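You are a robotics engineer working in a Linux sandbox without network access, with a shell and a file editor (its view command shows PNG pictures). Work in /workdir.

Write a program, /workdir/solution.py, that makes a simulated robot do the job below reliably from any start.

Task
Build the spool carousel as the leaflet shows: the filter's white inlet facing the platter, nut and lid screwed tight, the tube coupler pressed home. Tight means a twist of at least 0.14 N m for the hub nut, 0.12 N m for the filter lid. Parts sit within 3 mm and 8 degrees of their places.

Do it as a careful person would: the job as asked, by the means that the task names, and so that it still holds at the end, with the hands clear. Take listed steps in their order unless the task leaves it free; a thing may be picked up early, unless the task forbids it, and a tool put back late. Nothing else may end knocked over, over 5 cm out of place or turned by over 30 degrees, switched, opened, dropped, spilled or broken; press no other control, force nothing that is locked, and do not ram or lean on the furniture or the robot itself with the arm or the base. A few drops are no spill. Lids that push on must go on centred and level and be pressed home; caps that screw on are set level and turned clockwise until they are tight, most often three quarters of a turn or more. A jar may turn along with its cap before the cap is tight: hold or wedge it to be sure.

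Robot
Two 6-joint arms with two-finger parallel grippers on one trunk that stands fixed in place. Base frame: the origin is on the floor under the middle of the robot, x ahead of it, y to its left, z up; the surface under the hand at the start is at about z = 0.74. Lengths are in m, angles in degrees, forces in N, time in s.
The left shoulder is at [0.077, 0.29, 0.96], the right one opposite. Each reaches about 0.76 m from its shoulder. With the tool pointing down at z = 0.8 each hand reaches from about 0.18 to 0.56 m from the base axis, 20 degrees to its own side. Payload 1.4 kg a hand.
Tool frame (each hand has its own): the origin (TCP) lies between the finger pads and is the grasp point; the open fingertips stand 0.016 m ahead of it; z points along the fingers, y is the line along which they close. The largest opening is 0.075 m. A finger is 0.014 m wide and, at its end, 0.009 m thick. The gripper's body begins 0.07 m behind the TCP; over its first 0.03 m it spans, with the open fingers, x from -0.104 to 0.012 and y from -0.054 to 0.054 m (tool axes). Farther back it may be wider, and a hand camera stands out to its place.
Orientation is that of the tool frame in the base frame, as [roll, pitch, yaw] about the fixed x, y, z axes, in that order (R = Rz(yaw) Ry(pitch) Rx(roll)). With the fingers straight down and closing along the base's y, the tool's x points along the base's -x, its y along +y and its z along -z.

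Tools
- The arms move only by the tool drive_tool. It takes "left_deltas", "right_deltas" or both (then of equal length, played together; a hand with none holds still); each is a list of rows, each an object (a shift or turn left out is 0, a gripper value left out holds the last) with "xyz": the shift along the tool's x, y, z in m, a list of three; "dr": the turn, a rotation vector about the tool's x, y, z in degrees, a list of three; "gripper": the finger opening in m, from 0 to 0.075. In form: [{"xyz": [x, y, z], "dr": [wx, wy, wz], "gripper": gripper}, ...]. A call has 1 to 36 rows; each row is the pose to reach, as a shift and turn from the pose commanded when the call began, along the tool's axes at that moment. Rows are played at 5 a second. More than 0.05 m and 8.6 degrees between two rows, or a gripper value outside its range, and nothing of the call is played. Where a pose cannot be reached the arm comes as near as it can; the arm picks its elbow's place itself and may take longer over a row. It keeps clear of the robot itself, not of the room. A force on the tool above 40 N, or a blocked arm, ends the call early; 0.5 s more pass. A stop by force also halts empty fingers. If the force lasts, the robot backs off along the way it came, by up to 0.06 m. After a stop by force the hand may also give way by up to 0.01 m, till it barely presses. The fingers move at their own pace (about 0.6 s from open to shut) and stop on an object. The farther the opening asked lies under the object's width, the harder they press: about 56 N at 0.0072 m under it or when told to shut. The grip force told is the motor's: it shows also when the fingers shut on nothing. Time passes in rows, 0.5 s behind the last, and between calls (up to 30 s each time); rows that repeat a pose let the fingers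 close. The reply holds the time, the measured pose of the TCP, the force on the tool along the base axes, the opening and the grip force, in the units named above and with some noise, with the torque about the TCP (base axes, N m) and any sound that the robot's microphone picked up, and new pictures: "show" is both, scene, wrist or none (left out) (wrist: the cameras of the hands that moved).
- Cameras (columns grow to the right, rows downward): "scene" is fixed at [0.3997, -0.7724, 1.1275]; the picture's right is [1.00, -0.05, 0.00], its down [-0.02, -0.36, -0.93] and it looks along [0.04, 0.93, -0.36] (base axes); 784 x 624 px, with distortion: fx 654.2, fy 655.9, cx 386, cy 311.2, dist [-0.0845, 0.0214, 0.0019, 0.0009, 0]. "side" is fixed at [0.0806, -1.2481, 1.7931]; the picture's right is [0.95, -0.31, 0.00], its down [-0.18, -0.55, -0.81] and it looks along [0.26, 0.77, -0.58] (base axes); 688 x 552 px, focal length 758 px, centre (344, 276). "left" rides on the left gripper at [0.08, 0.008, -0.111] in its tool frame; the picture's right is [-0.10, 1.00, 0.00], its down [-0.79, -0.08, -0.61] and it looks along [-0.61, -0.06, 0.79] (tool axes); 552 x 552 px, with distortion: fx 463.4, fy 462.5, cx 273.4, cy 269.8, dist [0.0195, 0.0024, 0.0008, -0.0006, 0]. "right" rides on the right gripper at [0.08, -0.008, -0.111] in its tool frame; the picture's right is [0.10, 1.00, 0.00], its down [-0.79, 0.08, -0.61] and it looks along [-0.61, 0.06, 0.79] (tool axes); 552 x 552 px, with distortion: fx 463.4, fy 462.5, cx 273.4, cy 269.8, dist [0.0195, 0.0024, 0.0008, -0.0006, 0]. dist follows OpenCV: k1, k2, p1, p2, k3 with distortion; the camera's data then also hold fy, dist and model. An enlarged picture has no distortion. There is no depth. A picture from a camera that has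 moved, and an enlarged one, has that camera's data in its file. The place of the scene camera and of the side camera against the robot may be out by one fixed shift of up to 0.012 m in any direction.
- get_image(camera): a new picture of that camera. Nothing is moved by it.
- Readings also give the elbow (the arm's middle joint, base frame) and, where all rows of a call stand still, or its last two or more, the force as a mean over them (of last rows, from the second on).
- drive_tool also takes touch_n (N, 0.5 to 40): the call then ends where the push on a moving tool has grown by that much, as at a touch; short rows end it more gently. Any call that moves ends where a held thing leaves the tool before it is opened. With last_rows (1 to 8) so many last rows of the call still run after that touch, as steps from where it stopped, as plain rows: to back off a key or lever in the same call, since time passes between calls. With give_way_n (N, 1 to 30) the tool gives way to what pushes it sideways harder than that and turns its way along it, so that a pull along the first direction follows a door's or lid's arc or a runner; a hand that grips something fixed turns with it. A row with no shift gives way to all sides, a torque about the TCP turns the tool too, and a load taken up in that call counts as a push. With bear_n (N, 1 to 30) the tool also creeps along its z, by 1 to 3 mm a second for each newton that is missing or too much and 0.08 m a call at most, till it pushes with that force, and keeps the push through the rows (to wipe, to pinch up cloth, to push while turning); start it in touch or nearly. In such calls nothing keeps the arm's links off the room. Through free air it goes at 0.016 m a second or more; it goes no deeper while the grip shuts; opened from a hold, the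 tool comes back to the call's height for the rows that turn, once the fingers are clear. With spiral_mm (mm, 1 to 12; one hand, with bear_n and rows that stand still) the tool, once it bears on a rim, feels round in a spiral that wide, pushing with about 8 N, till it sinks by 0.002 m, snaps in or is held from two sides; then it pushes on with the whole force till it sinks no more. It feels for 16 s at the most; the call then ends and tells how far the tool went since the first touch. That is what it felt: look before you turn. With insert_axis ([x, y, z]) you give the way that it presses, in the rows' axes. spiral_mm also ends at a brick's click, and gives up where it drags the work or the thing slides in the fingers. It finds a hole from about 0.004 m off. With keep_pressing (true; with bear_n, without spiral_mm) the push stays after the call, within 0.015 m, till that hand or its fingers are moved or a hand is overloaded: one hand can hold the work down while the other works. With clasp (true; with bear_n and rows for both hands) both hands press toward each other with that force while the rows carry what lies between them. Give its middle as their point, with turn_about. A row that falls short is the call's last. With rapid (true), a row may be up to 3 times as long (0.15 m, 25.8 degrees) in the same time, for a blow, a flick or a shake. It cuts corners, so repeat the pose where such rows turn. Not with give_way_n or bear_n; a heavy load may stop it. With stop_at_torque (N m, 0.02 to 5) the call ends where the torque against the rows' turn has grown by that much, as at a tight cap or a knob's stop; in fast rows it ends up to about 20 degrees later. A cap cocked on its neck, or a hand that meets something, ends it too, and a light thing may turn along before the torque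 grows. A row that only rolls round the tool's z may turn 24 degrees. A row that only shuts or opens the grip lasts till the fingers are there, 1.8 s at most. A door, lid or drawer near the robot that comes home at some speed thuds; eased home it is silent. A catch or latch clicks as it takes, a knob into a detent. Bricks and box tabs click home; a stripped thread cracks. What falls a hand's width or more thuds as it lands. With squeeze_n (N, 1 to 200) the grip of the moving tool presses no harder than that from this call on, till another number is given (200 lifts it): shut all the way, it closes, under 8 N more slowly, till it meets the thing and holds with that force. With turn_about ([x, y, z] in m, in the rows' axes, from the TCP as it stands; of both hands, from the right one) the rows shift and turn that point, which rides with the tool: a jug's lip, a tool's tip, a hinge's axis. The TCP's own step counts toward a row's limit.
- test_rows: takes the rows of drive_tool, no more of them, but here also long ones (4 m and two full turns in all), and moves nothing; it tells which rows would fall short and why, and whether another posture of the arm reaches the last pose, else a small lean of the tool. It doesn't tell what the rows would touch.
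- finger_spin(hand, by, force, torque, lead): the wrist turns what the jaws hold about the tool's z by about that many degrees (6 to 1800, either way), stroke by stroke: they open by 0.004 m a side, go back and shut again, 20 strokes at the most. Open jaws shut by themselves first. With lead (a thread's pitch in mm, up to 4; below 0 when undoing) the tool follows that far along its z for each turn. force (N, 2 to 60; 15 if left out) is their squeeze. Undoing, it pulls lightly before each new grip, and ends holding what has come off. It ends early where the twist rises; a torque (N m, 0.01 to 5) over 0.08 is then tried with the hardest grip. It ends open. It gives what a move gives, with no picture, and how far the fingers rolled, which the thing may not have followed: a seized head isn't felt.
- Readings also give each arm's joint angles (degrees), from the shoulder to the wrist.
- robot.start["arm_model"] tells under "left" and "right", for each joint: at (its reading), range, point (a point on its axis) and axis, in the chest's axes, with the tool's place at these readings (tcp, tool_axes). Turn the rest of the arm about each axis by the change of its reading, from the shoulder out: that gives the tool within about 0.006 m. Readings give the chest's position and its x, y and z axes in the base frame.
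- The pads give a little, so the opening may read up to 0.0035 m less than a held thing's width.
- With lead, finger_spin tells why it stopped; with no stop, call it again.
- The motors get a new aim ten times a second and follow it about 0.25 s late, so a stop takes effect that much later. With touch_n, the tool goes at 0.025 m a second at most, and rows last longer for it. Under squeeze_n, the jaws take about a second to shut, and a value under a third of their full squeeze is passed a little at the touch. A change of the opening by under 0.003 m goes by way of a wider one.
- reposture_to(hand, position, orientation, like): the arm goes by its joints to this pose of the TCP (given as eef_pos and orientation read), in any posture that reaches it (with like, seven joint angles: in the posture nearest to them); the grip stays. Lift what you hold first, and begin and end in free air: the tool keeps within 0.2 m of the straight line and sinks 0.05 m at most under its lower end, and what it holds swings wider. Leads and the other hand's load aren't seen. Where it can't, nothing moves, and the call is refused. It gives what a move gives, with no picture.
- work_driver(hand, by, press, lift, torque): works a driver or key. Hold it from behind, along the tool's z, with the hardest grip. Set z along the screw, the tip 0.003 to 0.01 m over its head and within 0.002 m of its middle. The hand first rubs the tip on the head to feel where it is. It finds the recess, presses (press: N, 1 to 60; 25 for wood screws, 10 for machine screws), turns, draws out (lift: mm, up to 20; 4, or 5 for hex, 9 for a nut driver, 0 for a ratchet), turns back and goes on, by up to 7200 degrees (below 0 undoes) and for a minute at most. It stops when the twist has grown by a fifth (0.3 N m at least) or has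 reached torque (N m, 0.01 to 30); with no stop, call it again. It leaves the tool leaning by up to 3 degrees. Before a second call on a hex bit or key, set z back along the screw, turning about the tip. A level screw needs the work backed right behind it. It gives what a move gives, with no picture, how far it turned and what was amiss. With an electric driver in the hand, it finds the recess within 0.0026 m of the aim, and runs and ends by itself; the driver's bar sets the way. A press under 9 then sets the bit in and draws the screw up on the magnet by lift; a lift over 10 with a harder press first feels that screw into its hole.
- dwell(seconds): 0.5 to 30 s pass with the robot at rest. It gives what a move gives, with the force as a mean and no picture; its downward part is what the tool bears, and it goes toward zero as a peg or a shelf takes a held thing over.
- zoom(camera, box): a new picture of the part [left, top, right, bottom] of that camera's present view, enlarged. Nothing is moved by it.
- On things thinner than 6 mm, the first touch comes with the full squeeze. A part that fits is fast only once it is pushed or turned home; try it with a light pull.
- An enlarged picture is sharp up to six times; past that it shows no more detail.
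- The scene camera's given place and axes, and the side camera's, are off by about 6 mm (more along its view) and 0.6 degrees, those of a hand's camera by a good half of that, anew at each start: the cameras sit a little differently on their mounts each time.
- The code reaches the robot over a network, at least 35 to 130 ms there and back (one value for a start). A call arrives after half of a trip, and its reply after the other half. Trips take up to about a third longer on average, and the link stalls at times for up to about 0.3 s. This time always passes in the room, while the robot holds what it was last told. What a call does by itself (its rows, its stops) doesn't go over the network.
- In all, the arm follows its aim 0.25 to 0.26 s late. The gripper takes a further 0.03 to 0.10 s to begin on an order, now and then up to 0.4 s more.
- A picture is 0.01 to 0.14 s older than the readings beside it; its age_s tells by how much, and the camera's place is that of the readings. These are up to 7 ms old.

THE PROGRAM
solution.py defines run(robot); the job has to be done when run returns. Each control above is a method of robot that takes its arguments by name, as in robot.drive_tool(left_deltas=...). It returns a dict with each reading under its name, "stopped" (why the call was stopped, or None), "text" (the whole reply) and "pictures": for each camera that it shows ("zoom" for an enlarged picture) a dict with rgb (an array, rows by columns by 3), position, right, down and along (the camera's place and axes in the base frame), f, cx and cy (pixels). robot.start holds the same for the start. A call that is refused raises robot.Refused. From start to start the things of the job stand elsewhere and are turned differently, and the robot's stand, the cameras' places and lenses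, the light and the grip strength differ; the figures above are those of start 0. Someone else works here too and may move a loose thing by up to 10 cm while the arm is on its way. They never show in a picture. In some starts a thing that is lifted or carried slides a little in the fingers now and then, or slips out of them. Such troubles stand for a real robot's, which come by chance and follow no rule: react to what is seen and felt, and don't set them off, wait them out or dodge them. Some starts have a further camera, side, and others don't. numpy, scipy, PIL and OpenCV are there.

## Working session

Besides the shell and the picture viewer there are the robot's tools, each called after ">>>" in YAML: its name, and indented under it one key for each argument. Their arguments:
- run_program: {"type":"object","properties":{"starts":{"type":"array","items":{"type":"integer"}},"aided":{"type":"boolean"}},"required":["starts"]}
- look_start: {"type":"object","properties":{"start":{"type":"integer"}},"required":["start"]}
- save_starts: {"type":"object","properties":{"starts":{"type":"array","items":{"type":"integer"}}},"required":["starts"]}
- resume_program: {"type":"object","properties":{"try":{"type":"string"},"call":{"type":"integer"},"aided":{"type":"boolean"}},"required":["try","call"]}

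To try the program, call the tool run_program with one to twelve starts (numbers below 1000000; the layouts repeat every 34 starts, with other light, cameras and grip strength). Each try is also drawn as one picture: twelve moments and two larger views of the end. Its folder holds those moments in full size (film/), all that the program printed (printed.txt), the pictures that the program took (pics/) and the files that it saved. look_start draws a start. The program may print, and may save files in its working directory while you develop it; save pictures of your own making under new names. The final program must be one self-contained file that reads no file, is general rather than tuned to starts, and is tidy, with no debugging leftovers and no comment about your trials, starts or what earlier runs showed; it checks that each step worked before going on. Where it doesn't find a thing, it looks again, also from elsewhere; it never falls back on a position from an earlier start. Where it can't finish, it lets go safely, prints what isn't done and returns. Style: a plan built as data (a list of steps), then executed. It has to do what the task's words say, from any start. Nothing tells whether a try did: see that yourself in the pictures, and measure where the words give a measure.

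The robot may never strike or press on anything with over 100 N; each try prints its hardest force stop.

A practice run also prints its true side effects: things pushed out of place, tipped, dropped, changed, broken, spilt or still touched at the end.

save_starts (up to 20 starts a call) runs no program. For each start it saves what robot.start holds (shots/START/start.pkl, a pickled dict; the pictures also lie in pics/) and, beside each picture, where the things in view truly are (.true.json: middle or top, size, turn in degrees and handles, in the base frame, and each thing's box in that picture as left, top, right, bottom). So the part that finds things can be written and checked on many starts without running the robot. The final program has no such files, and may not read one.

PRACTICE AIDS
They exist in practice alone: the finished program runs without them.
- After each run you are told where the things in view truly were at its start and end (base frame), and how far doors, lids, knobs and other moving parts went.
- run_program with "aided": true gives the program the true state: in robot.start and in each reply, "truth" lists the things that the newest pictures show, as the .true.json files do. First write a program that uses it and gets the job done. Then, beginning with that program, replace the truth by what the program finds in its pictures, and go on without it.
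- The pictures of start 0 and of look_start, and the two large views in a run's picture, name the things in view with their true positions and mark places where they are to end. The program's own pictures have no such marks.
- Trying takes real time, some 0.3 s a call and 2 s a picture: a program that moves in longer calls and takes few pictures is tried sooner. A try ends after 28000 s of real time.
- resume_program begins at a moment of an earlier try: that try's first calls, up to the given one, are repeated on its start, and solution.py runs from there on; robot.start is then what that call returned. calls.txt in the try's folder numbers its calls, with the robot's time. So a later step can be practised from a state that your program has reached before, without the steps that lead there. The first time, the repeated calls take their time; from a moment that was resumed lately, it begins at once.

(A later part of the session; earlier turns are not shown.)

```bash
cd /workdir; cat src/i_bench.py src/j_grasps.py
```

```text
# ---------------------------------------------------------------------------------------------
# The bench: the arms, and what they have seen
# ---------------------------------------------------------------------------------------------

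# Where the left hand goes to look over the table (x, y, z, yaw and pitch in degrees); the right one mirrors it.
SURVEY = [(0.22, 0.16, 0.95, 15, -20), (0.26, 0.08, 1.0, 30, 0), (0.26, 0.28, 1.0, 45, 0), (0.30, 0.28, 1.0, 75, 0),
          (0.50, 0.28, 0.95, 45, 10), (0.46, 0.28, 1.0, 15, 10), (0.46, 0.12, 0.95, -30, 10), (0.30, 0.16, 1.0, -60, 10)]
# Until it has been seen, the table is taken to be covered with things, and with taller ones at the back.
UNSEEN = [(0.45, 0, 0, 0.3, 0.6, 0, 0.84), (0.88, 0, 0, 0.3, 0.6, 0, 0.93), (0.93, 0, 0, 0.3, 0.6, 0, 1.01)]
# The post's foot may be hidden in a holder whose place is known less well than its own.
HOLDER = Shape([block('pale', (-40, 40), (-40, 40), (-1, 14))])
CLOSE_BY = [3 * MM, 3 * MM, 0.3 * MM, 0.3 * DEG, 0.3 * DEG, 10 * DEG]


class Bench:
    """Keeps the poses of the things that are known; `built` lists those that are in their places."""

    def __init__(self, robot, plan):
        self.arms = [Arm(robot, 'left', 1), Arm(robot, 'right', -1)]
        self.counts = Counter(['leaflet', 'tray'] + [step.kind for step in plan])
        self.things, self.built, self.mistakes = [], [], []
        self.clutter, self.wall, self.area = UNSEEN, 0.42, None
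        self.working = None

    def all(self, kind):
        return [t for t in self.things if t.kind == kind]

    def loose(self, kind):
        return [t for t in self.all(kind) if t not in self.built]

    @property
    def base(self):
        return self.built[0]

    def besides(self, *things):
        return [t for t in self.things if t not in things]

    # Getting about

    def nearest_first(self, point):
        return sorted(self.arms, key=lambda arm: np.linalg.norm(point - arm.chain.shoulder))

    def room(self, arm, *ignored):
        """What an arm must keep clear of."""
        side = arm.chain.side
        body = [(0.07, 0.3 * side, 0, 0, 0, 0.06, 1.1), (0.2, -0.33 * side, 0, 0.2, 0.08, 0, 1.4)]
        boxes = [box for t in self.besides(*ignored) if t.kind != 'leaflet'
                 for box in footprints(t.shape, t.pose) if box[-1] > TABLE + 7.5 * MM]
        return Room(boxes + body + self.clutter, next((t.pose for t in self.all('leaflet')), None), self.wall)

    def go(self, arm, T, grip=None, load=None, show=True):
        """Takes an arm to a pose, with the other one out of its way."""
        if self.working is not arm:
            if self.working:
                self.park(self.working)
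            arm.anchor()
        self.working = arm
        spheres = hull(max(arm.width, grip or 0))
        room = self.room(arm)
        if load:
            spheres, room = np.vstack([spheres, load.spheres]), self.room(arm, load.part)
        arm.follow(route(arm, T, room, spheres, 0.03 if load else 0.045), hold=2, grip=grip, show=show)

    def park(self, arm):
        self.go(arm, tool_pose([0.27, 0.33 * arm.chain.side, 1.05], 0, 14 * DEG), show=False)
        self.working = None

    def tour(self, arm, poses):
        """Pictures from those of some poses that an arm gets to."""
        views = []
        for T in poses:
            with suppress(Trouble):
                self.go(arm, T, WIDE_OPEN)
                views.append(arm.look())
        return views

    def survey(self, arm, variant=0):
        """Pictures of an arm's half of the table; each variant looks from somewhat different places."""
        side, shift = arm.chain.side, (-1) ** variant * min(variant, 1) * np.array([0.02, 0.04, 0, 12, 0])
        return self.tour(arm, [tool_pose([x, y * side, z], yaw * side * DEG, pitch * DEG)
                               for x, y, z, yaw, pitch in SURVEY + shift])

    def circle(self, arm, point, count, distances=(0.22, 0.28, 0.35)):
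        """Poses, as different as may be, from which an arm sees a point."""
        poses = viewpoints(arm, point, self.room(arm), distances)
        angles = arm.true.inverse(poses)
        easy = (angles[:, 1] > -15 * DEG) & (abs(angles[:, 5]) < 85 * DEG)
        poses, angles = poses[easy], angles[easy] * [2, 1.5, 1.5, 1.5, 2.5, 0.7]
        chosen = [np.linalg.norm(angles - angles.mean(0), axis=1).argmin()] if len(poses) else []
        while 0 < len(chosen) < count:
            chosen.append(np.linalg.norm(angles[:, None] - angles[chosen], axis=2).min(1).argmax())
        return poses[chosen[:1] + sorted(chosen[1:], key=lambda i: angles[i, 5])]

    def looks(self, arm, point, count, distances, load=None):
        """Pictures of a point, for as long as they are asked for: from where the hand is, then from round about."""
        if arm is self.working:
            yield arm.look()
        for T in self.circle(arm, point, count, distances):
            self.go(arm, T, load=load)
            yield arm.look()

    # Getting to know the table

    def prepare(self):
        """Looks the table over, calibrates both arms on the base and finds the parts."""
        for arm in self.arms:
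            self.park(arm)
        pictures, base = {arm: [] for arm in self.arms}, None
        for variant in range(3):
            for arm in self.arms:
                views = self.survey(arm, variant)
                balance_white(arm, views)
                find_mount(arm, views)
                pictures[arm] += [view.source for view in views]
            fits = [fit for arm in self.arms for source in pictures[arm] if (fit := find_base(arm.view(*source)))]
            if fits:
                base = max(fits, key=lambda fit: (fit.share - 0.45) * fit.seen).pose
                break
        if base is None:
            raise Trouble('the base is not to be seen')
        self.things = [Thing('base', self.calibrate_both(on_table(base)))]
        self.built = self.things[:]
        views = [arm.view(*source) for arm in self.arms for source in pictures[arm]]
        self.take_stock(views)
        for variant in (1, 2):
            if self.missing():
                views += [view for arm in self.arms[::-1] for view in self.survey(arm, variant)]
                self.take_stock(views[-2 * len(SURVEY):])
        if not self.all('leaflet'):
            raise Trouble('the leaflet is not to be seen')
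        places = np.array([t.middle[:2] for t in self.things if t.kind != 'leaflet'])
        beyond = (0.45, places[:, 1].min() - 0.4, 0, 0.4, 0.3, 0, TABLE + 0.085)
        self.wall, self.clutter, self.area = find_wall(views), find_clutter(views, self.things) + [beyond], ConvexHull(places)

    def calibrate_both(self, base):
        """Calibrates the arms in turn, till they agree on where the base is. Gives its pose."""
        for turn, arm in enumerate(self.arms[::-1] * 3):
            before, (base, seen) = base, self.calibrate_on(arm, base)
            log('  agree', step_text(base, before))  #DEV
            if turn and apart(base, before) < 0.028 and abs(heading(inv(before) @ base)) < 4 * DEG:
                return calibrate(arm, seen, before, 1e-5)[0]
        raise Trouble('the arms do not agree on where the base is')

    def calibrate_on(self, arm, base):
        """Calibrates an arm on pictures of the base from all sides. Gives the base's pose and the sightings."""
        for distances in ((0.22, 0.28, 0.35), (0.25, 0.32), (0.24, 0.3, 0.38)):
            seen, misses = [], np.array([])
            for T in self.circle(arm, apply(base, [0.025, 0, 0]), 8, distances):
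                for view in self.tour(arm, [T]):
                    fit = fit_base(view, [raised(base, z) @ spin(turn * DEG) for z in (0, 0.02, -0.02) for turn in (0, -6, 6, -12, 12)])
                    fit = fit if fit and fit.share > 0.74 else find_base(view)
                    if fit and fit.share > 0.74:
                        seen.append((view, fit))
                        base, misses = calibrate(arm, seen, on_table(seen[0][1].pose), 1)
            log(arm.name, 'calibration', misses.round(1), np.array([f.share for _, f in seen]))  #DEV
            if (misses < 3).sum() >= max(5, len(misses) - 2):
                return base, seen
            base = on_table(seen[-1][1].pose) if seen else base
            arm.adjust(arm.USUAL)
        raise Trouble(f'the {arm.name} arm could not be calibrated')

    def missing(self):
        return [kind for kind in KINDS if len(self.all(kind)) < self.counts[kind]]

    def take_stock(self, views):
        """Searches pictures for whatever is missing. Mere glints, and places that have misled before, need a better score."""
        known = len(self.things)
        for kind in self.missing():
            for score, T in search(views, kind, self.things):
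                thing = Thing(kind, T)
                doubts = (kind == 'ball') + sum(k == kind and np.linalg.norm(thing.middle - p) < 0.012 for k, p in self.mistakes)
                if doubts < 2 and score > 0.25 + 0.15 * doubts and kind in self.missing() and not taken(thing.middle, self.all(kind)):
                    self.things.append(thing)
                    log('found', kind, round(score, 2), T[:3, 3] / MM, 'lying' * int(T[2, 2] < 0.9))  #DEV
        for thing in reversed(self.things[known:]):
            if thing.kind == 'post' and thing.upright and self.all('tray'):
                thing.pose = raised(thing.pose, floor_under(thing.middle, self.things) - thing.pose[2, 3])
            if thing.kind in ('post', 'tray'):
                thing.pose = refine(views, thing, self.things)

    def lose(self, part):
        """Forgets a part that is not where it was thought to be, and looks for it, unless it cannot have come off."""
        if part.wound < 200 and not part.fast:
            self.things.remove(part)
            self.mistakes.append((part.kind, part.middle))
            self.recover(part.kind, np.r_[part.middle[:2], TABLE])

    def recover(self, kind, point):
        """Looks for a part that has gone from a point: first round there, then all over the table."""
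        arms, known = self.nearest_first(point), len(self.all(kind))
        self.take_stock(self.tour(arms[0], self.circle(arms[0], point, 3, (0.25, 0.3))))
        for variant, arm in product(range(3), arms):
            if len(self.all(kind)) == known:
                self.take_stock(self.survey(arm, variant))
        if len(self.all(kind)) == known:
            self.mistakes.clear()

    # Keeping track

    def shift(self, thing, T):
        """Takes a new pose for a thing; what is built moves with the base, and the balls with their cage."""
        for part in self.besides(thing):
            if (part in self.built or part.wound > 0) and (thing is self.base or (thing.kind, part.kind) == ('cage', 'ball')):
                part.pose = T @ inv(thing.pose) @ part.pose
        thing.pose = T

    def track(self, view, thing, reach=0.014):
        """Brings a thing's pose up to date from a picture. Tells whether it was found near where it should be."""
        others = self.besides(thing)
        if thing.kind == 'ball':
            near = [(score, T) for score, T in glints(view, others) if apart(T, thing.pose) < reach]
            score, T = max(near, key=lambda pair: pair[0], default=(0.0, None))
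        else:
            score, T = best_guess(view, thing.kind, [thing.pose], others, reach)
        if score > 0.4:
            self.shift(thing, T)
        return score > 0.4

    def track_around(self, view, point):
        """Brings up to date what lies round a point and shows well in a picture, unless it is too tall or long to judge."""
        for thing in self.besides(*self.built):
            near = np.linalg.norm(thing.middle - point) < 0.1 + thing.shape.radius
            if near and thing.kind not in ('leaflet', 'tray', 'post') and view.shows(apply(thing.pose, thing.shape.dots)).mean() > 0.7:
                self.track(view, thing)

    def measure(self, arm, thing, guesses=None, spread=CLOSE_BY, reach=0.006, view=None, least=0.2):
        """Fits a thing to an enlarged picture. Gives the fit, or None if its edges and colours match less than `least`."""
        view = view or arm.zoom(thing.middle, thing.shape.size + reach + 0.002)
        shape, guesses = thing.shape, guesses or [thing.pose]
        others = in_the_way(view, shape, thing.pose, self.besides(thing))
        if thing.kind == 'post' and guesses[0][2, 2] > 0.9:
            others.append((HOLDER, guesses[0]))
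        view.confine(shape)
        tried = [pair for T in guesses for turn in shape.turns for pair in slides(view, shape, T @ spin(turn), reach, others, 4)]
        fit = best_fit(view, shape, tried, spread, others)
        if fit.share < 0.88 and shape.height > 4 * shape.radius:
            ahead = unit((thing.middle - view.eye) * [1, 1, 0])
            tried = [(shifted(fit.pose, ahead * reach * far), -abs(far)) for far in np.linspace(-1, 1, 9)]
            fit = best_fit(view, shape, tried, spread, others)
        if thing.kind == 'housing' and fit.share > 0.4 and thing not in self.built:
            fit = max(fit, best_turn(view, shape, fit.pose, spread, others), key=lambda fit: fit.share)
        colours = likeness(view, thing.kind, fit.pose, others)
        show(view, f'{thing.kind} {fit.share:.2f} {colours:.2f}', [(shape, fit.pose, others)])  #DEV
        log('  measure', thing.kind, f'{fit.share:.2f} {colours:.2f} {fit.seen:.0f}', step_text(fit.pose, thing.pose))  #DEV
        return fit if fit.share > 0.3 and colours > 0.5 and fit.share * colours > least and fit.seen > 10 else None

    def locate(self, arm, part, reach):
        """Measures where a loose part is, and in which of its ways it lies. If it isn't there, it is looked for."""
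        view, rests = arm.zoom(part.middle, part.shape.size + reach + 0.002), KINDS[part.kind].rests
        best = self.measure(arm, part, reach=reach, view=view)
        for rest in rests if len(rests) > 1 and (best is None or best.share < 0.85) else ():
            for score, T in sightings(view, part.kind, rest, self.besides(part)):
                fit = score > 0.2 and not taken(T[:3, 3], self.besides(part)) and self.measure(arm, part, [T], reach=0.003, view=view)
                if fit and fit.share > (best.share + 0.08 if best else 0.5):
                    best = fit
        if best is None:
            self.lose(part)
            raise Trouble(f'the {part.kind} was not where it had been seen')
        part.pose = best.pose

    def scrutinize(self, part):
        """Takes a close look at a loose part."""
        dots, others = apply(part.pose, part.shape.dots), models(t for t in self.things if t.top > part.top)
        for arm in self.nearest_first(part.middle):
            poses = sorted(self.circle(arm, part.middle, 8, (0.18, 0.22, 0.28)),
                           key=lambda T: round(hidden(dots, (T @ arm.camera)[:3, 3], others).mean(), 1))
            for view in self.tour(arm, poses[:1]):
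                self.track_around(view, part.middle)
                return self.locate(arm, part, 0.01)
        self.lose(part)
        raise Trouble(f'the {part.kind} cannot be seen from close by')


# ---------------------------------------------------------------------------------------------
# Choosing how to hold a part
# ---------------------------------------------------------------------------------------------

YAWS = np.arange(0, 360, 10)
PAD = np.array([0, 0, 11 * MM])
HOVER = 22 * MM
AWKWARD = 7.0


@dataclass(frozen=True)
class Seat:
    """Where a part is to go. It may be turned there by any multiple of `turns` degrees.

    It begins to engage `entry` above its pose, and the fingers let go of it `drop` above it.
    """
    pose: np.ndarray
    turns: int = 10
    entry: float = 0.0
    drop: float = 0.0
    stroke: int = 0


def grasps(part, things):
    """Tool poses in a part's frame, by pitch and yaw. The part's axis runs through PAD."""
    tips = KINDS[part.kind].tips * MM
    if part.upright:
        pitches, tips = np.r_[-20:46:5], max(tips, floor_under(part.middle, things) - part.pose[2, 3] - 1.5 * MM)
    else:
        pitches = np.r_[-80:-40:5, 45:81:5]
    heights = tips + 5 * MM * np.cos(pitches * DEG) + 6 * MM * abs(np.sin(pitches * DEG))
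    if part.kind == 'ball':
        caged = any(t.kind == 'cage' and apart(t.pose, part.pose) < t.shape.radius + 0.01 for t in things)
        heights[:] = part.shape.radius + 3.5 * MM * caged
    row = [tool_pose(UP * height, 0, pitch * DEG) @ pose(p=-PAD) for height, pitch in zip(heights, pitches)]
    return np.array([spin(yaw * DEG) for yaw in YAWS]) @ np.array(row)[:, None]


def either_end(part):
    """The frames, in its own, that a part may be given: of a lying felt either end may become the top."""
    reversed_frame = pose(np.diag([1.0, -1.0, -1.0]), UP * part.shape.height)
    return [np.eye(4)] + [reversed_frame] * (part.kind == 'felt' and not part.upright)


def shortfall(value, enough):
    return np.maximum(1 - value / enough, 0) ** 2


def effort(arm, poses, room, opening, lift, fussiness):
    """How awkward each of some tool poses is; infinite where the hand cannot get down to it from `lift` above.

    `fussiness` is how much it matters that the camera looks down steeply, which makes it judge distances well.
    """
    T = poses.reshape(-1, 4, 4)
    reach = np.minimum(arm.room(T), arm.room(pose(p=UP * lift) @ T))
    costs, within = np.full(len(T), np.inf), reach > 3 * DEG
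    if within.any():
        T, eye, spheres = T[within], arm.camera[:3, 3], hull(opening)
        gaps = room.gaps(T, spheres)
        fingers, body = (gaps[:, chosen].min(1) for chosen in (spheres[:, 3] < 6 * MM, spheres[:, 3] > 6 * MM))
        sight = room.clearance(T, np.c_[np.linspace(0.25 * eye, eye, 12), np.full(12, 7 * MM)])
        slant = np.arccos(T[:, 2, :3] @ unit(eye - PAD))
        q = arm.true.inverse(T)
        costs[within] = (3 * shortfall(reach[within], 20 * DEG) + 5 * shortfall(fingers, 7 * MM) + 3 * shortfall(body, 22 * MM)
                         + 3 * (sight < 0) + fussiness * (np.maximum(slant - 30 * DEG, 0) / (20 * DEG)) ** 2
                         + 0.3 / np.tan(np.minimum(q[:, 2] - 14 * DEG, 90 * DEG)) ** 2
                         + 0.2 * q[:, 5] ** 2 + 4 * np.minimum(q[:, 1], 0) ** 2 + 0.5 * np.arccos(-T[:, 2, 2].clip(-1, 1)) ** 2
                         + np.where((fingers > 0.5 * MM) & (body > 4 * MM), 0, np.inf))
    return costs.reshape(poses.shape[:-2])


def taking_effort(arm, kind, poses, room):
    """The effort of taking a part with the tool at each pose of a table."""
    allowed = np.isin(YAWS, KINDS[kind].sides) & (abs(poses[..., 2, 1]) < 0.18) & (poses[..., 2, 2] < -0.6)
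    costs = np.full(allowed.shape, np.inf)
    costs[allowed] = effort(arm, poses[allowed], room, KINDS[kind].opening, 0.025, 0.3)
    return costs + 30 * poses[..., 2, 1] ** 2


def putting_effort(arm, kind, table, seat, room):
    """The effort of putting a part in its seat with the tool at each pose of a table, and of turning it there."""
    costs = effort(arm, raised(seat.pose, seat.drop) @ table, room, KINDS[kind].width * MM + 8 * MM,
                   seat.entry - seat.drop + HOVER, 1.0 if seat.entry else 0.1)
    return np.mean([np.roll(costs, k, -1) for k in range(seat.stroke // 10 + 1)], 0)


def best_turned(costs, turns):
    """For each grasp the least cost, if the part may be turned by multiples of `turns` degrees."""
    return np.min([np.roll(costs, turn // 10, -1) for turn in range(0, 360, turns)], 0)


def unlike(poses, T):
    """Roughly the angle by which each of some poses is turned from T."""
    return np.linalg.norm(poses[..., :3, :3] - T[:3, :3], axis=(-2, -1))
```

```bash
cd /workdir; cat src/k_handling.py src/l_screwing.py
```

```text
# ---------------------------------------------------------------------------------------------
# Taking parts up and setting them down
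# ---------------------------------------------------------------------------------------------

SQUEEZE = 25


class Misfit(Trouble):
    """The load cannot go to its seat the way it is held."""


@dataclass(eq=False)
class Load:
    """A part in a hand. In the tool's frame, `held` is its pose as last seen and `expected` as known otherwise."""
    arm: Arm
    part: Thing
    held: np.ndarray
    expected: np.ndarray
    width: float

    @property
    def spheres(self):
        dots = apply(self.held, self.part.shape.dots[::4])
        return np.c_[dots, np.full(len(dots), 2 * MM)]

    @property
    def gone(self):
        return self.arm.width < self.width - 0.005

    def update(self):
        self.part.pose = self.arm.pose @ self.held

    def feel(self):
        """Checks that the part is still in the fingers."""
        self.update()
        if self.gone:
            raise Trouble(f'the {self.part.kind} slipped out of the fingers')

    def height(self, T):
        """How far the part is above where it would be with the tool at T."""
        return self.arm.error(T, self.held[:3, 3])[2]

    def push(self, path, force):
        """Moves along a path, at the height at which the part is now, while pushing it down."""
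        push, height = -UP * force, self.height(path[0])
        torque = np.cross(path[-1][:3, :3] @ self.held[:3, 3], push)
        self.arm.follow([raised(T, height) for T in path], hold=1, free=False, wrench=np.r_[push, torque])


class Handler(Bench):
    """Takes parts up, carries them and sets them down."""

    def __init__(self, robot, plan):
        super().__init__(robot, plan)
        self.load, self.tried = None, []

    def choose(self, part, seat, arms, near=None):
        """The (cost, arm, grasp) that best takes a part to a seat; `near` is a tool pose to keep to."""
        table, options = grasps(part, self.besides(part)), []
        for arm, end in product(arms, either_end(part)):
            poses, room = part.pose @ end @ table, self.room(arm, part)
            costs = taking_effort(arm, part.kind, poses, room)
            rows = np.isfinite(costs).any(1)
            if part.kind == 'ball':
                costs += putting_effort(arm, part.kind, grasps(part, []), seat, room).min()
            else:
                costs[rows] += best_turned(putting_effort(arm, part.kind, table[rows], seat, room), seat.turns)
            for tried_arm, T in self.tried:
                if tried_arm is arm and np.linalg.norm(T[:3, 3] - part.middle) < 0.05:
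                    costs += 3 * np.exp(-4 * unlike(poses, T) ** 2)
            change = 0 if near is None else 3 * np.minimum(unlike(poses, near), 0.5)
            best = np.unravel_index((costs + change).argmin(), costs.shape)
            options.append((costs[best], arm, end @ table[best]))
        return min(options, key=lambda option: option[0])

    def over(self, arm, part, grasp, gap):
        """The tool's pose for a grasp, raised till the fingertips are `gap` above the part and what it sits on."""
        T = part.pose @ grasp
        return above(arm, T, self.top_at(part.pose, 0.01) + gap - apply(T, FINGERTIPS)[:, 2].min())

    def top_at(self, T, radius):
        """The height of the highest thing that stands within some radius of a pose."""
        return max((t.top for t in self.things if apart(t.pose, T) < radius and t.kind not in ('leaflet', 'tray')), default=TABLE)

    def approach(self, part, seat, arm, grasp):
        """Brings the open fingers just over a part. Gives the grasp, now chosen from close by, that takes it to a seat."""
        opening = KINDS[part.kind].opening
        T, room = self.over(arm, part, grasp, 0.025), self.room(arm)
        lookouts = [above(arm, T, height) for height in np.arange(0, 0.1, 0.01)]
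        self.go(arm, lookouts[(room.clearance(lookouts, hull(WIDE_OPEN)) > 0.012).argmax()], WIDE_OPEN)
        self.track_around(arm.look(), part.middle)
        for reach in (0.01, 0.003):
            self.locate(arm, part, reach)
            cost, _, grasp = self.choose(part, seat, [arm], arm.goal)
            log('  grasp', f'{cost:.2f}', tool_text(part.pose @ grasp))  #DEV
            if cost == np.inf:
                raise Trouble(f'there is no room to take the {part.kind}')
            if arm.width > opening + 0.003:
                arm.grip(opening, squeeze_n=SQUEEZE)
            T = self.over(arm, part, grasp, 0.006)
            change = difference(T, arm.goal)
            if np.linalg.norm(change[3:]) > 12 * DEG:
                self.go(arm, T, show=False)
            elif np.linalg.norm(change[:3]) > 3 * MM or np.linalg.norm(change[3:]) > 3 * DEG:
                arm.glide(T, 0.015, hold=1)
        return grasp

    def seize(self, part, seat, arm, grasp):
        """Shuts the fingers on a part, in such a way that it can go to a seat."""
        kind, grasp = KINDS[part.kind], self.approach(part, seat, arm, grasp)
        T = part.pose @ grasp
        self.tried.append((arm, T))
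        for _ in range(3):
            arm.descend(T, 1.2 * MM, PAD)
            log('  down', arm.error(T, PAD) / MM, 'q3 %.0f' % (arm.q[2] / DEG))  #DEV
            before = arm.pose
            arm.grip(0, squeeze_n=SQUEEZE)
            log('  shut', f'{arm.width / MM:.1f}', arm.reading('gripper_force'), arm.error(T, PAD) / MM)  #DEV
            gripped = -4 < arm.width / MM - kind.width < 1.5
            if gripped and arm.error(T, PAD)[2] < kind.slack * MM:
                held = inv(nudged(before, difference(arm.pose, before) * 0.7)) @ part.pose @ either_end(part)[int(grasp[2, 2] > 0)]
                held = pose(swing(held[:3, 2], held[:3, 2] * [1, 0, 1]) @ held[:3, :3], held[:3, 3] * [1, 0, 1])
                self.load = Load(arm, part, held, held, arm.width)
                return
            arm.grip(kind.opening)
            if not gripped:
                break
        raise Trouble(f'the fingers did not get hold of the {part.kind}')

    def lift(self):
        arm = self.load.arm
        arm.follow([above(arm, arm.goal, 0.035 * t) for t in eased(3)], hold=1, free=False)
        self.load.feel()

    def sight_load(self, view):
        """Measures how the load sits in the fingers; it may have slid or tipped in them."""
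        load = self.load
        load.update()
        part, shape, across = load.part, load.part.shape, unit(view.tool[:3, 1] * [1, 1, 0])
        others, expected = in_the_way(view, shape, part.pose, self.besides(part)), view.tool @ load.expected
        axes, pad = np.kron(np.eye(2), np.c_[np.cross(across, UP), across, UP]), apply(view.tool, PAD)
        freedom = lever(expected[:3, 3] - pad) @ axes * np.repeat([MM, DEG], 3)
        firm, loose = (freedom * np.square(spread) @ freedom.T for spread in ([0.8, 0.4, 0.6, 0.6, 1.5, 3], [2.5, 0.4, 4, 1, 6, 4]))
        tried = [slide(view, shape, part.pose @ spin(turn), 0.003, others) for turn in shape.turns if abs(turn) < 7 * DEG]
        fit = fit_edges([view], shape, max(tried, key=lambda pair: pair[1])[0], firm, 1.2 * MM, others, expected)
        moved = np.linalg.norm(fit.pose[:3, 3] - expected[:3, 3]) > 2.5 * MM
        log('  held', f'{fit.share:.2f} {fit.seen:.0f}', step_text(fit.pose, expected, axes))  #DEV
        if moved or fit.share < 0.8:
            guesses = [nudged(pose(p=pad), axes @ [ahead * MM, 0, -sink * MM, 0, tilt * DEG, 0]) @ shifted(expected, -pad)
                       for ahead, sink, tilt in product((-5, 0, 5), (-4, 0, 4, 8, 12), (-10, 0, 10))]
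            slid = best_fit(view, shape, [slide(view, shape, T, 0.003, others) for T in guesses], loose, others, expected)
            if part.kind == 'housing':
                slid = max(slid, best_turn(view, shape, slid.pose, firm, others), key=lambda fit: fit.share)
            log('  slid', f'{slid.share:.2f} {slid.seen:.0f}', step_text(slid.pose, expected, axes))  #DEV
            if slid.share > max(0.45, fit.share + (-0.02 if moved else 0.08)):
                fit, load.expected = slid, inv(view.tool) @ slid.pose
        show(view, f'held {part.kind} {fit.share:.2f}', [(shape, fit.pose, others)])  #DEV
        if fit.share < 0.3:
            raise Misfit(f'the {part.kind} does not sit in the fingers as it should')
        load.held, part.pose = inv(view.tool) @ fit.pose, fit.pose

    def carry(self, seat):
        """Carries the load over a seat. Gives the turn about the seat's axis with which it is to go in."""
        load = self.load
        arm, part, turns = load.arm, load.part, np.array([spin(yaw * DEG) for yaw in YAWS])
        room = self.room(arm, part)
        if part.kind == 'ball':
            table, middle = grasps(Thing('ball', seat.pose), []), part.shape.middle
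            R = table[:, 0][putting_effort(arm, 'ball', table, seat, room).min(1).argmin()][:3, :3].T
            load.held = load.expected = pose(R, apply(load.held, middle) - R @ middle)
        costs = putting_effort(arm, part.kind, turns @ inv(load.held), replace(seat, drop=seat.drop + 1.5 * MM), room)
        costs[YAWS % seat.turns > 0] = np.inf
        if costs.min() == np.inf:
            raise Misfit(f'there is no room to put the {part.kind} down')
        turn = turns[costs.argmin()]
        nearby = [t.top for t in self.built if apart(t.pose, seat.pose) < 0.06]
        height = max([seat.entry + HOVER] + [top + 0.008 - seat.pose[2, 3] for top in nearby])
        T = above(arm, seat.pose @ turn @ inv(load.held), height)
        log('  put', f'{costs.min():.2f}', tool_text(T))  #DEV
        self.go(arm, T, load=load)
        load.feel()
        return turn

    def release(self):
        """Lets go of the load, opening as far as there is room, and lifts the hand clear of it."""
        load, self.load = self.load, None
        arm, part = load.arm, load.part
        load.update()
        room, openings = self.room(arm, part), np.minimum((KINDS[part.kind].width + np.array([20, 14, 8])) * MM, WIDE_OPEN)
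        gaps = np.array([room.clearance(arm.pose, hull(opening))[0] for opening in openings])
        arm.grip(openings[(gaps > min(4 * MM, gaps[-1] - 0.5 * MM)).argmax()])
        self.withdraw(arm, self.top_at(part.pose, 0.01))

    def withdraw(self, arm, height):
        """Lifts a hand straight up till its fingertips are above some height."""
        T = arm.pose
        rise = max(height + 0.012 - apply(T, [0, 0, 0.016])[2], 0.005)
        arm.follow([above(arm, T, rise * t) for t in eased(rise / 0.012)], hold=2, show=True)

    def free_seats(self, part):
        """Some free places on the table, among the other parts, where a part may be set down."""
        points = level_grid(0.02, bounds=((0.24, 0.58), (-0.36, 0.42))).reshape(-1, 3)
        points = points[(points[:, :2] @ self.area.equations[:, :2].T + self.area.equations[:, 2]).max(1) < 0.02]
        boxes = [box for t in self.besides(part) if t.kind != 'leaflet' for box in footprints(t.shape, t.pose)]
        gaps = Room(boxes + self.clutter, self.all('leaflet')[0].pose, self.wall).distance(points) - part.shape.radius
        merit = np.minimum(gaps, 0.03 + 1.4 * part.shape.middle[2]) - 0.1 * np.linalg.norm(points[:, :2] - [0.38, 0], axis=1)
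        seats = []
        for i in np.argsort(-merit):
            if gaps[i] > 0.012 and len(seats) < 6 and all(np.linalg.norm(points[i] - s.pose[:3, 3]) > 0.07 for s in seats):
                seats.append(Seat(pose(p=points[i])))
        return seats

    def set_down(self, seat):
        """Sets the load down on the table."""
        load = self.load
        arm, part = load.arm, load.part
        turn = self.carry(seat)
        with suppress(Misfit):
            self.sight_load(arm.zoom(part.middle, part.shape.size + 0.01))
        T = seat.pose @ turn @ inv(load.held)
        arm.glide(raised(T, 0.005), 0.01, hold=1)
        arm.glide(raised(T, -0.002), 0.003, hold=1, free=False)
        self.release()
        part.pose = shifted(seat.pose @ turn, (part.pose[:3, 3] - seat.pose[:3, 3]) * [1, 1, 0])

    def put_aside(self):
        """Sets the load down on any free place that the hand gets to."""
        for seat in self.free_seats(self.load.part):
            with suppress(Misfit):
                return self.set_down(seat)
        raise Trouble(f'there is no free place for the {self.load.part.kind}')

    def ways(self, part, seat):
        """The (cost, arm, grasp, part, place) of each way to begin: directly, or by setting the part or a tall neighbour elsewhere."""
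        tall = [t for t in self.besides(part, *self.built) if t.kind == 'post' and min(apart(t.pose, T) for T in (part.pose, seat.pose)) < 0.16]
        options = [(*self.choose(part, seat, self.arms), part, seat)]
        for mover in [part] + tall:
            was, places = mover.pose, self.free_seats(mover)
            if mover is part and (seat.turns == 360 or not part.upright):
                rest = shifted(was, -np.r_[part.middle[:2], floor_under(part.middle, self.things)])
                turned = [Seat(place.pose @ spin(turn * DEG) @ rest, 360) for place in places for turn in range(0, 360, 45)]
                places = turned if part.upright else places + turned
            for place in places:
                cost, arm, grasp = self.choose(mover, place, self.arms)
                if cost < options[0][0]:
                    mover.pose = place.pose
                    cost = 0.4 * cost + self.choose(part, seat, self.arms)[0] + {'washer': 10, 'post': 3}.get(mover.kind, 2)
                    mover.pose = was
                    options.append((cost, arm, grasp, mover, place))
        return options

    def fetch(self, kind, seat):
        """Picks up a part for a seat; where that is awkward or out of reach, after a detour."""
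        for _ in range(4):
            if not self.loose(kind):
                self.recover(kind, self.base.middle)
            if not self.loose(kind):
                raise Trouble(f'the {kind} is not to be seen')
            best = min(((*self.choose(part, seat, self.arms), part, seat) for part in self.loose(kind)), key=lambda option: option[0])
            if best[0] > AWKWARD:
                self.scrutinize(best[3])
                best = min(self.ways(best[3], seat), key=lambda option: option[0])
            cost, arm, grasp, part, place = best
            log(part.kind, arm.name, f'{cost:.2f}', tool_text(part.pose @ grasp), f'VIA {place.pose[:2, 3]}' * (place is not seat))  #DEV
            if cost == np.inf:
                raise Trouble(f'the {kind} is out of reach')
            self.seize(part, place, arm, grasp)
            self.lift()
            if place is seat:
                return
            self.set_down(place)
        raise Trouble(f'the {kind} could not be brought within reach')


# ---------------------------------------------------------------------------------------------
# Screwing
# ---------------------------------------------------------------------------------------------

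@dataclass(frozen=True)
class Thread:
    """length and pitch are in mm, twist is what counts as tight in N m, and play is how far,
    in degrees, the part that bears the thread can turn either way from its middle."""
    length: float
    pitch: float
    twist: float
    play: float = 0.0

    @property
    def angle(self):
        return 360 * self.length / self.pitch


class Winder:
    """Turns a load on its thread, in strokes between which the fingers open and go back. Angles are in degrees."""

    WRIST_FRICTION = 0.07
    GAP = 15 * MM

    def __init__(self, load, thread, T, room):
        self.load, self.thread, self.seat, self.angle = load, thread, T @ load.held, 0.0
        self.start = load.height(T) + 0.7 * MM + self.sunk
        angles = np.arange(-240, 241, 5)
        costs = effort(load.arm, np.array([self.tool(a) for a in angles]), room, load.width + self.GAP, thread.length * MM, 0)
        barred = angles[costs > min(costs[angles == 0][0] + 3, 12)]
        self.ends = min(barred[barred > 0], default=245) - 5, max(barred[barred < 0], default=-245) + 5
        log('  range', self.ends, load.arm.q / DEG)  #DEV

    @property
    def sunk(self):
        return min(max(self.load.part.wound, 0) / self.thread.angle, 1) * self.thread.length * MM

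    def tool(self, angle, height=0.0):
        return raised(self.seat, height) @ spin(angle * DEG) @ inv(self.load.held)

    def turn(self, by, force):
        """Turns clockwise (back, if `by` is negative) as far as the stroke goes. Gives the torque against that."""
        end = np.clip(self.angle - by, *sorted(self.ends))
        self.load.push([self.tool(a) for a in np.linspace(self.angle, end, int(abs(by) / 8.1) + 2)[1:]], force)
        self.load.feel()
        self.load.part.wound += self.angle - end
        self.angle = end
        log(f'  turn {self.load.part.wound:.0f} at {end:.0f}', self.load.arm.error(self.tool(end), self.load.held[:3, 3]) / MM, self.load.arm.reading('wrist_force'), self.load.arm.reading('torque'), sound(self.load.arm))  #DEV
        return self.load.arm.reading('torque')[2]

    def stroke(self, by, force):
        """Turns like `turn`, with a new grip first if the stroke is at its end."""
        begin, end = self.ends[::int(np.sign(by))]
        if abs(self.angle - end) < 3:
            self.regrip(begin)
        return self.turn(by, force)

    def regrip(self, towards):
        """Takes a new grip, a whole number of lobes further round."""
        load, height = self.load, self.start - self.sunk
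        arm, lobe = load.arm, load.part.shape.period / DEG
        back = np.trunc((towards - self.angle) / lobe) * lobe
        if back == 0:
            raise Trouble(f'there is no room to turn the {load.part.kind}')
        arm.grip(load.width + self.GAP)
        arm.follow([self.tool(self.angle + back * t, height + 4 * MM * t) for t in eased(abs(back) / 8)], hold=1)
        self.angle += back
        T = self.tool(self.angle, height)
        arm.descend(T, 2 * MM, PAD)
        log('  back', arm.error(T, PAD) / MM)  #DEV
        if abs(arm.error(T, PAD)[2]) < 4 * MM:
            arm.grip(0, squeeze_n=SQUEEZE)
        log('  shut', f'{arm.width / MM:.1f}')  #DEV
        if abs(arm.width - load.width) > 3 * MM:
            raise Trouble(f'the fingers did not get hold of the {load.part.kind} again')

    def tighten(self):
        """Turns till the twist is well over what counts as tight, or stays over it. Tells whether it came to that."""
        part, thread, torques = self.load.part, self.thread, [self.WRIST_FRICTION] * 8
        while part.wound < thread.angle + 720:
            twists = (np.array(torques[-8:]) - np.percentile(torques, 30)) / thread.twist
            if twists[-1] > 3 or twists[-2:].min() > 2 or twists.min() > 1.3:
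                return True
            by, force = (3, 9) if twists[-1] > 0.65 else (40, 4) if part.wound < 0.85 * thread.angle else (8, 4)
            torques.append(self.stroke(by, force))
        return False

    def relax(self):
        """Eases off. Where there is play, turns back till no twist is left, and then to the middle of it."""
        for _ in range(8 if self.thread.play else 0):
            if self.turn(-3, 3) < 0.02:
                break
        self.turn(-self.thread.play, 0)

    def undo(self):
        part = self.load.part
        part.wound = min(part.wound, self.thread.angle)
        while part.wound > -60:
            self.stroke(-40, 0)
```

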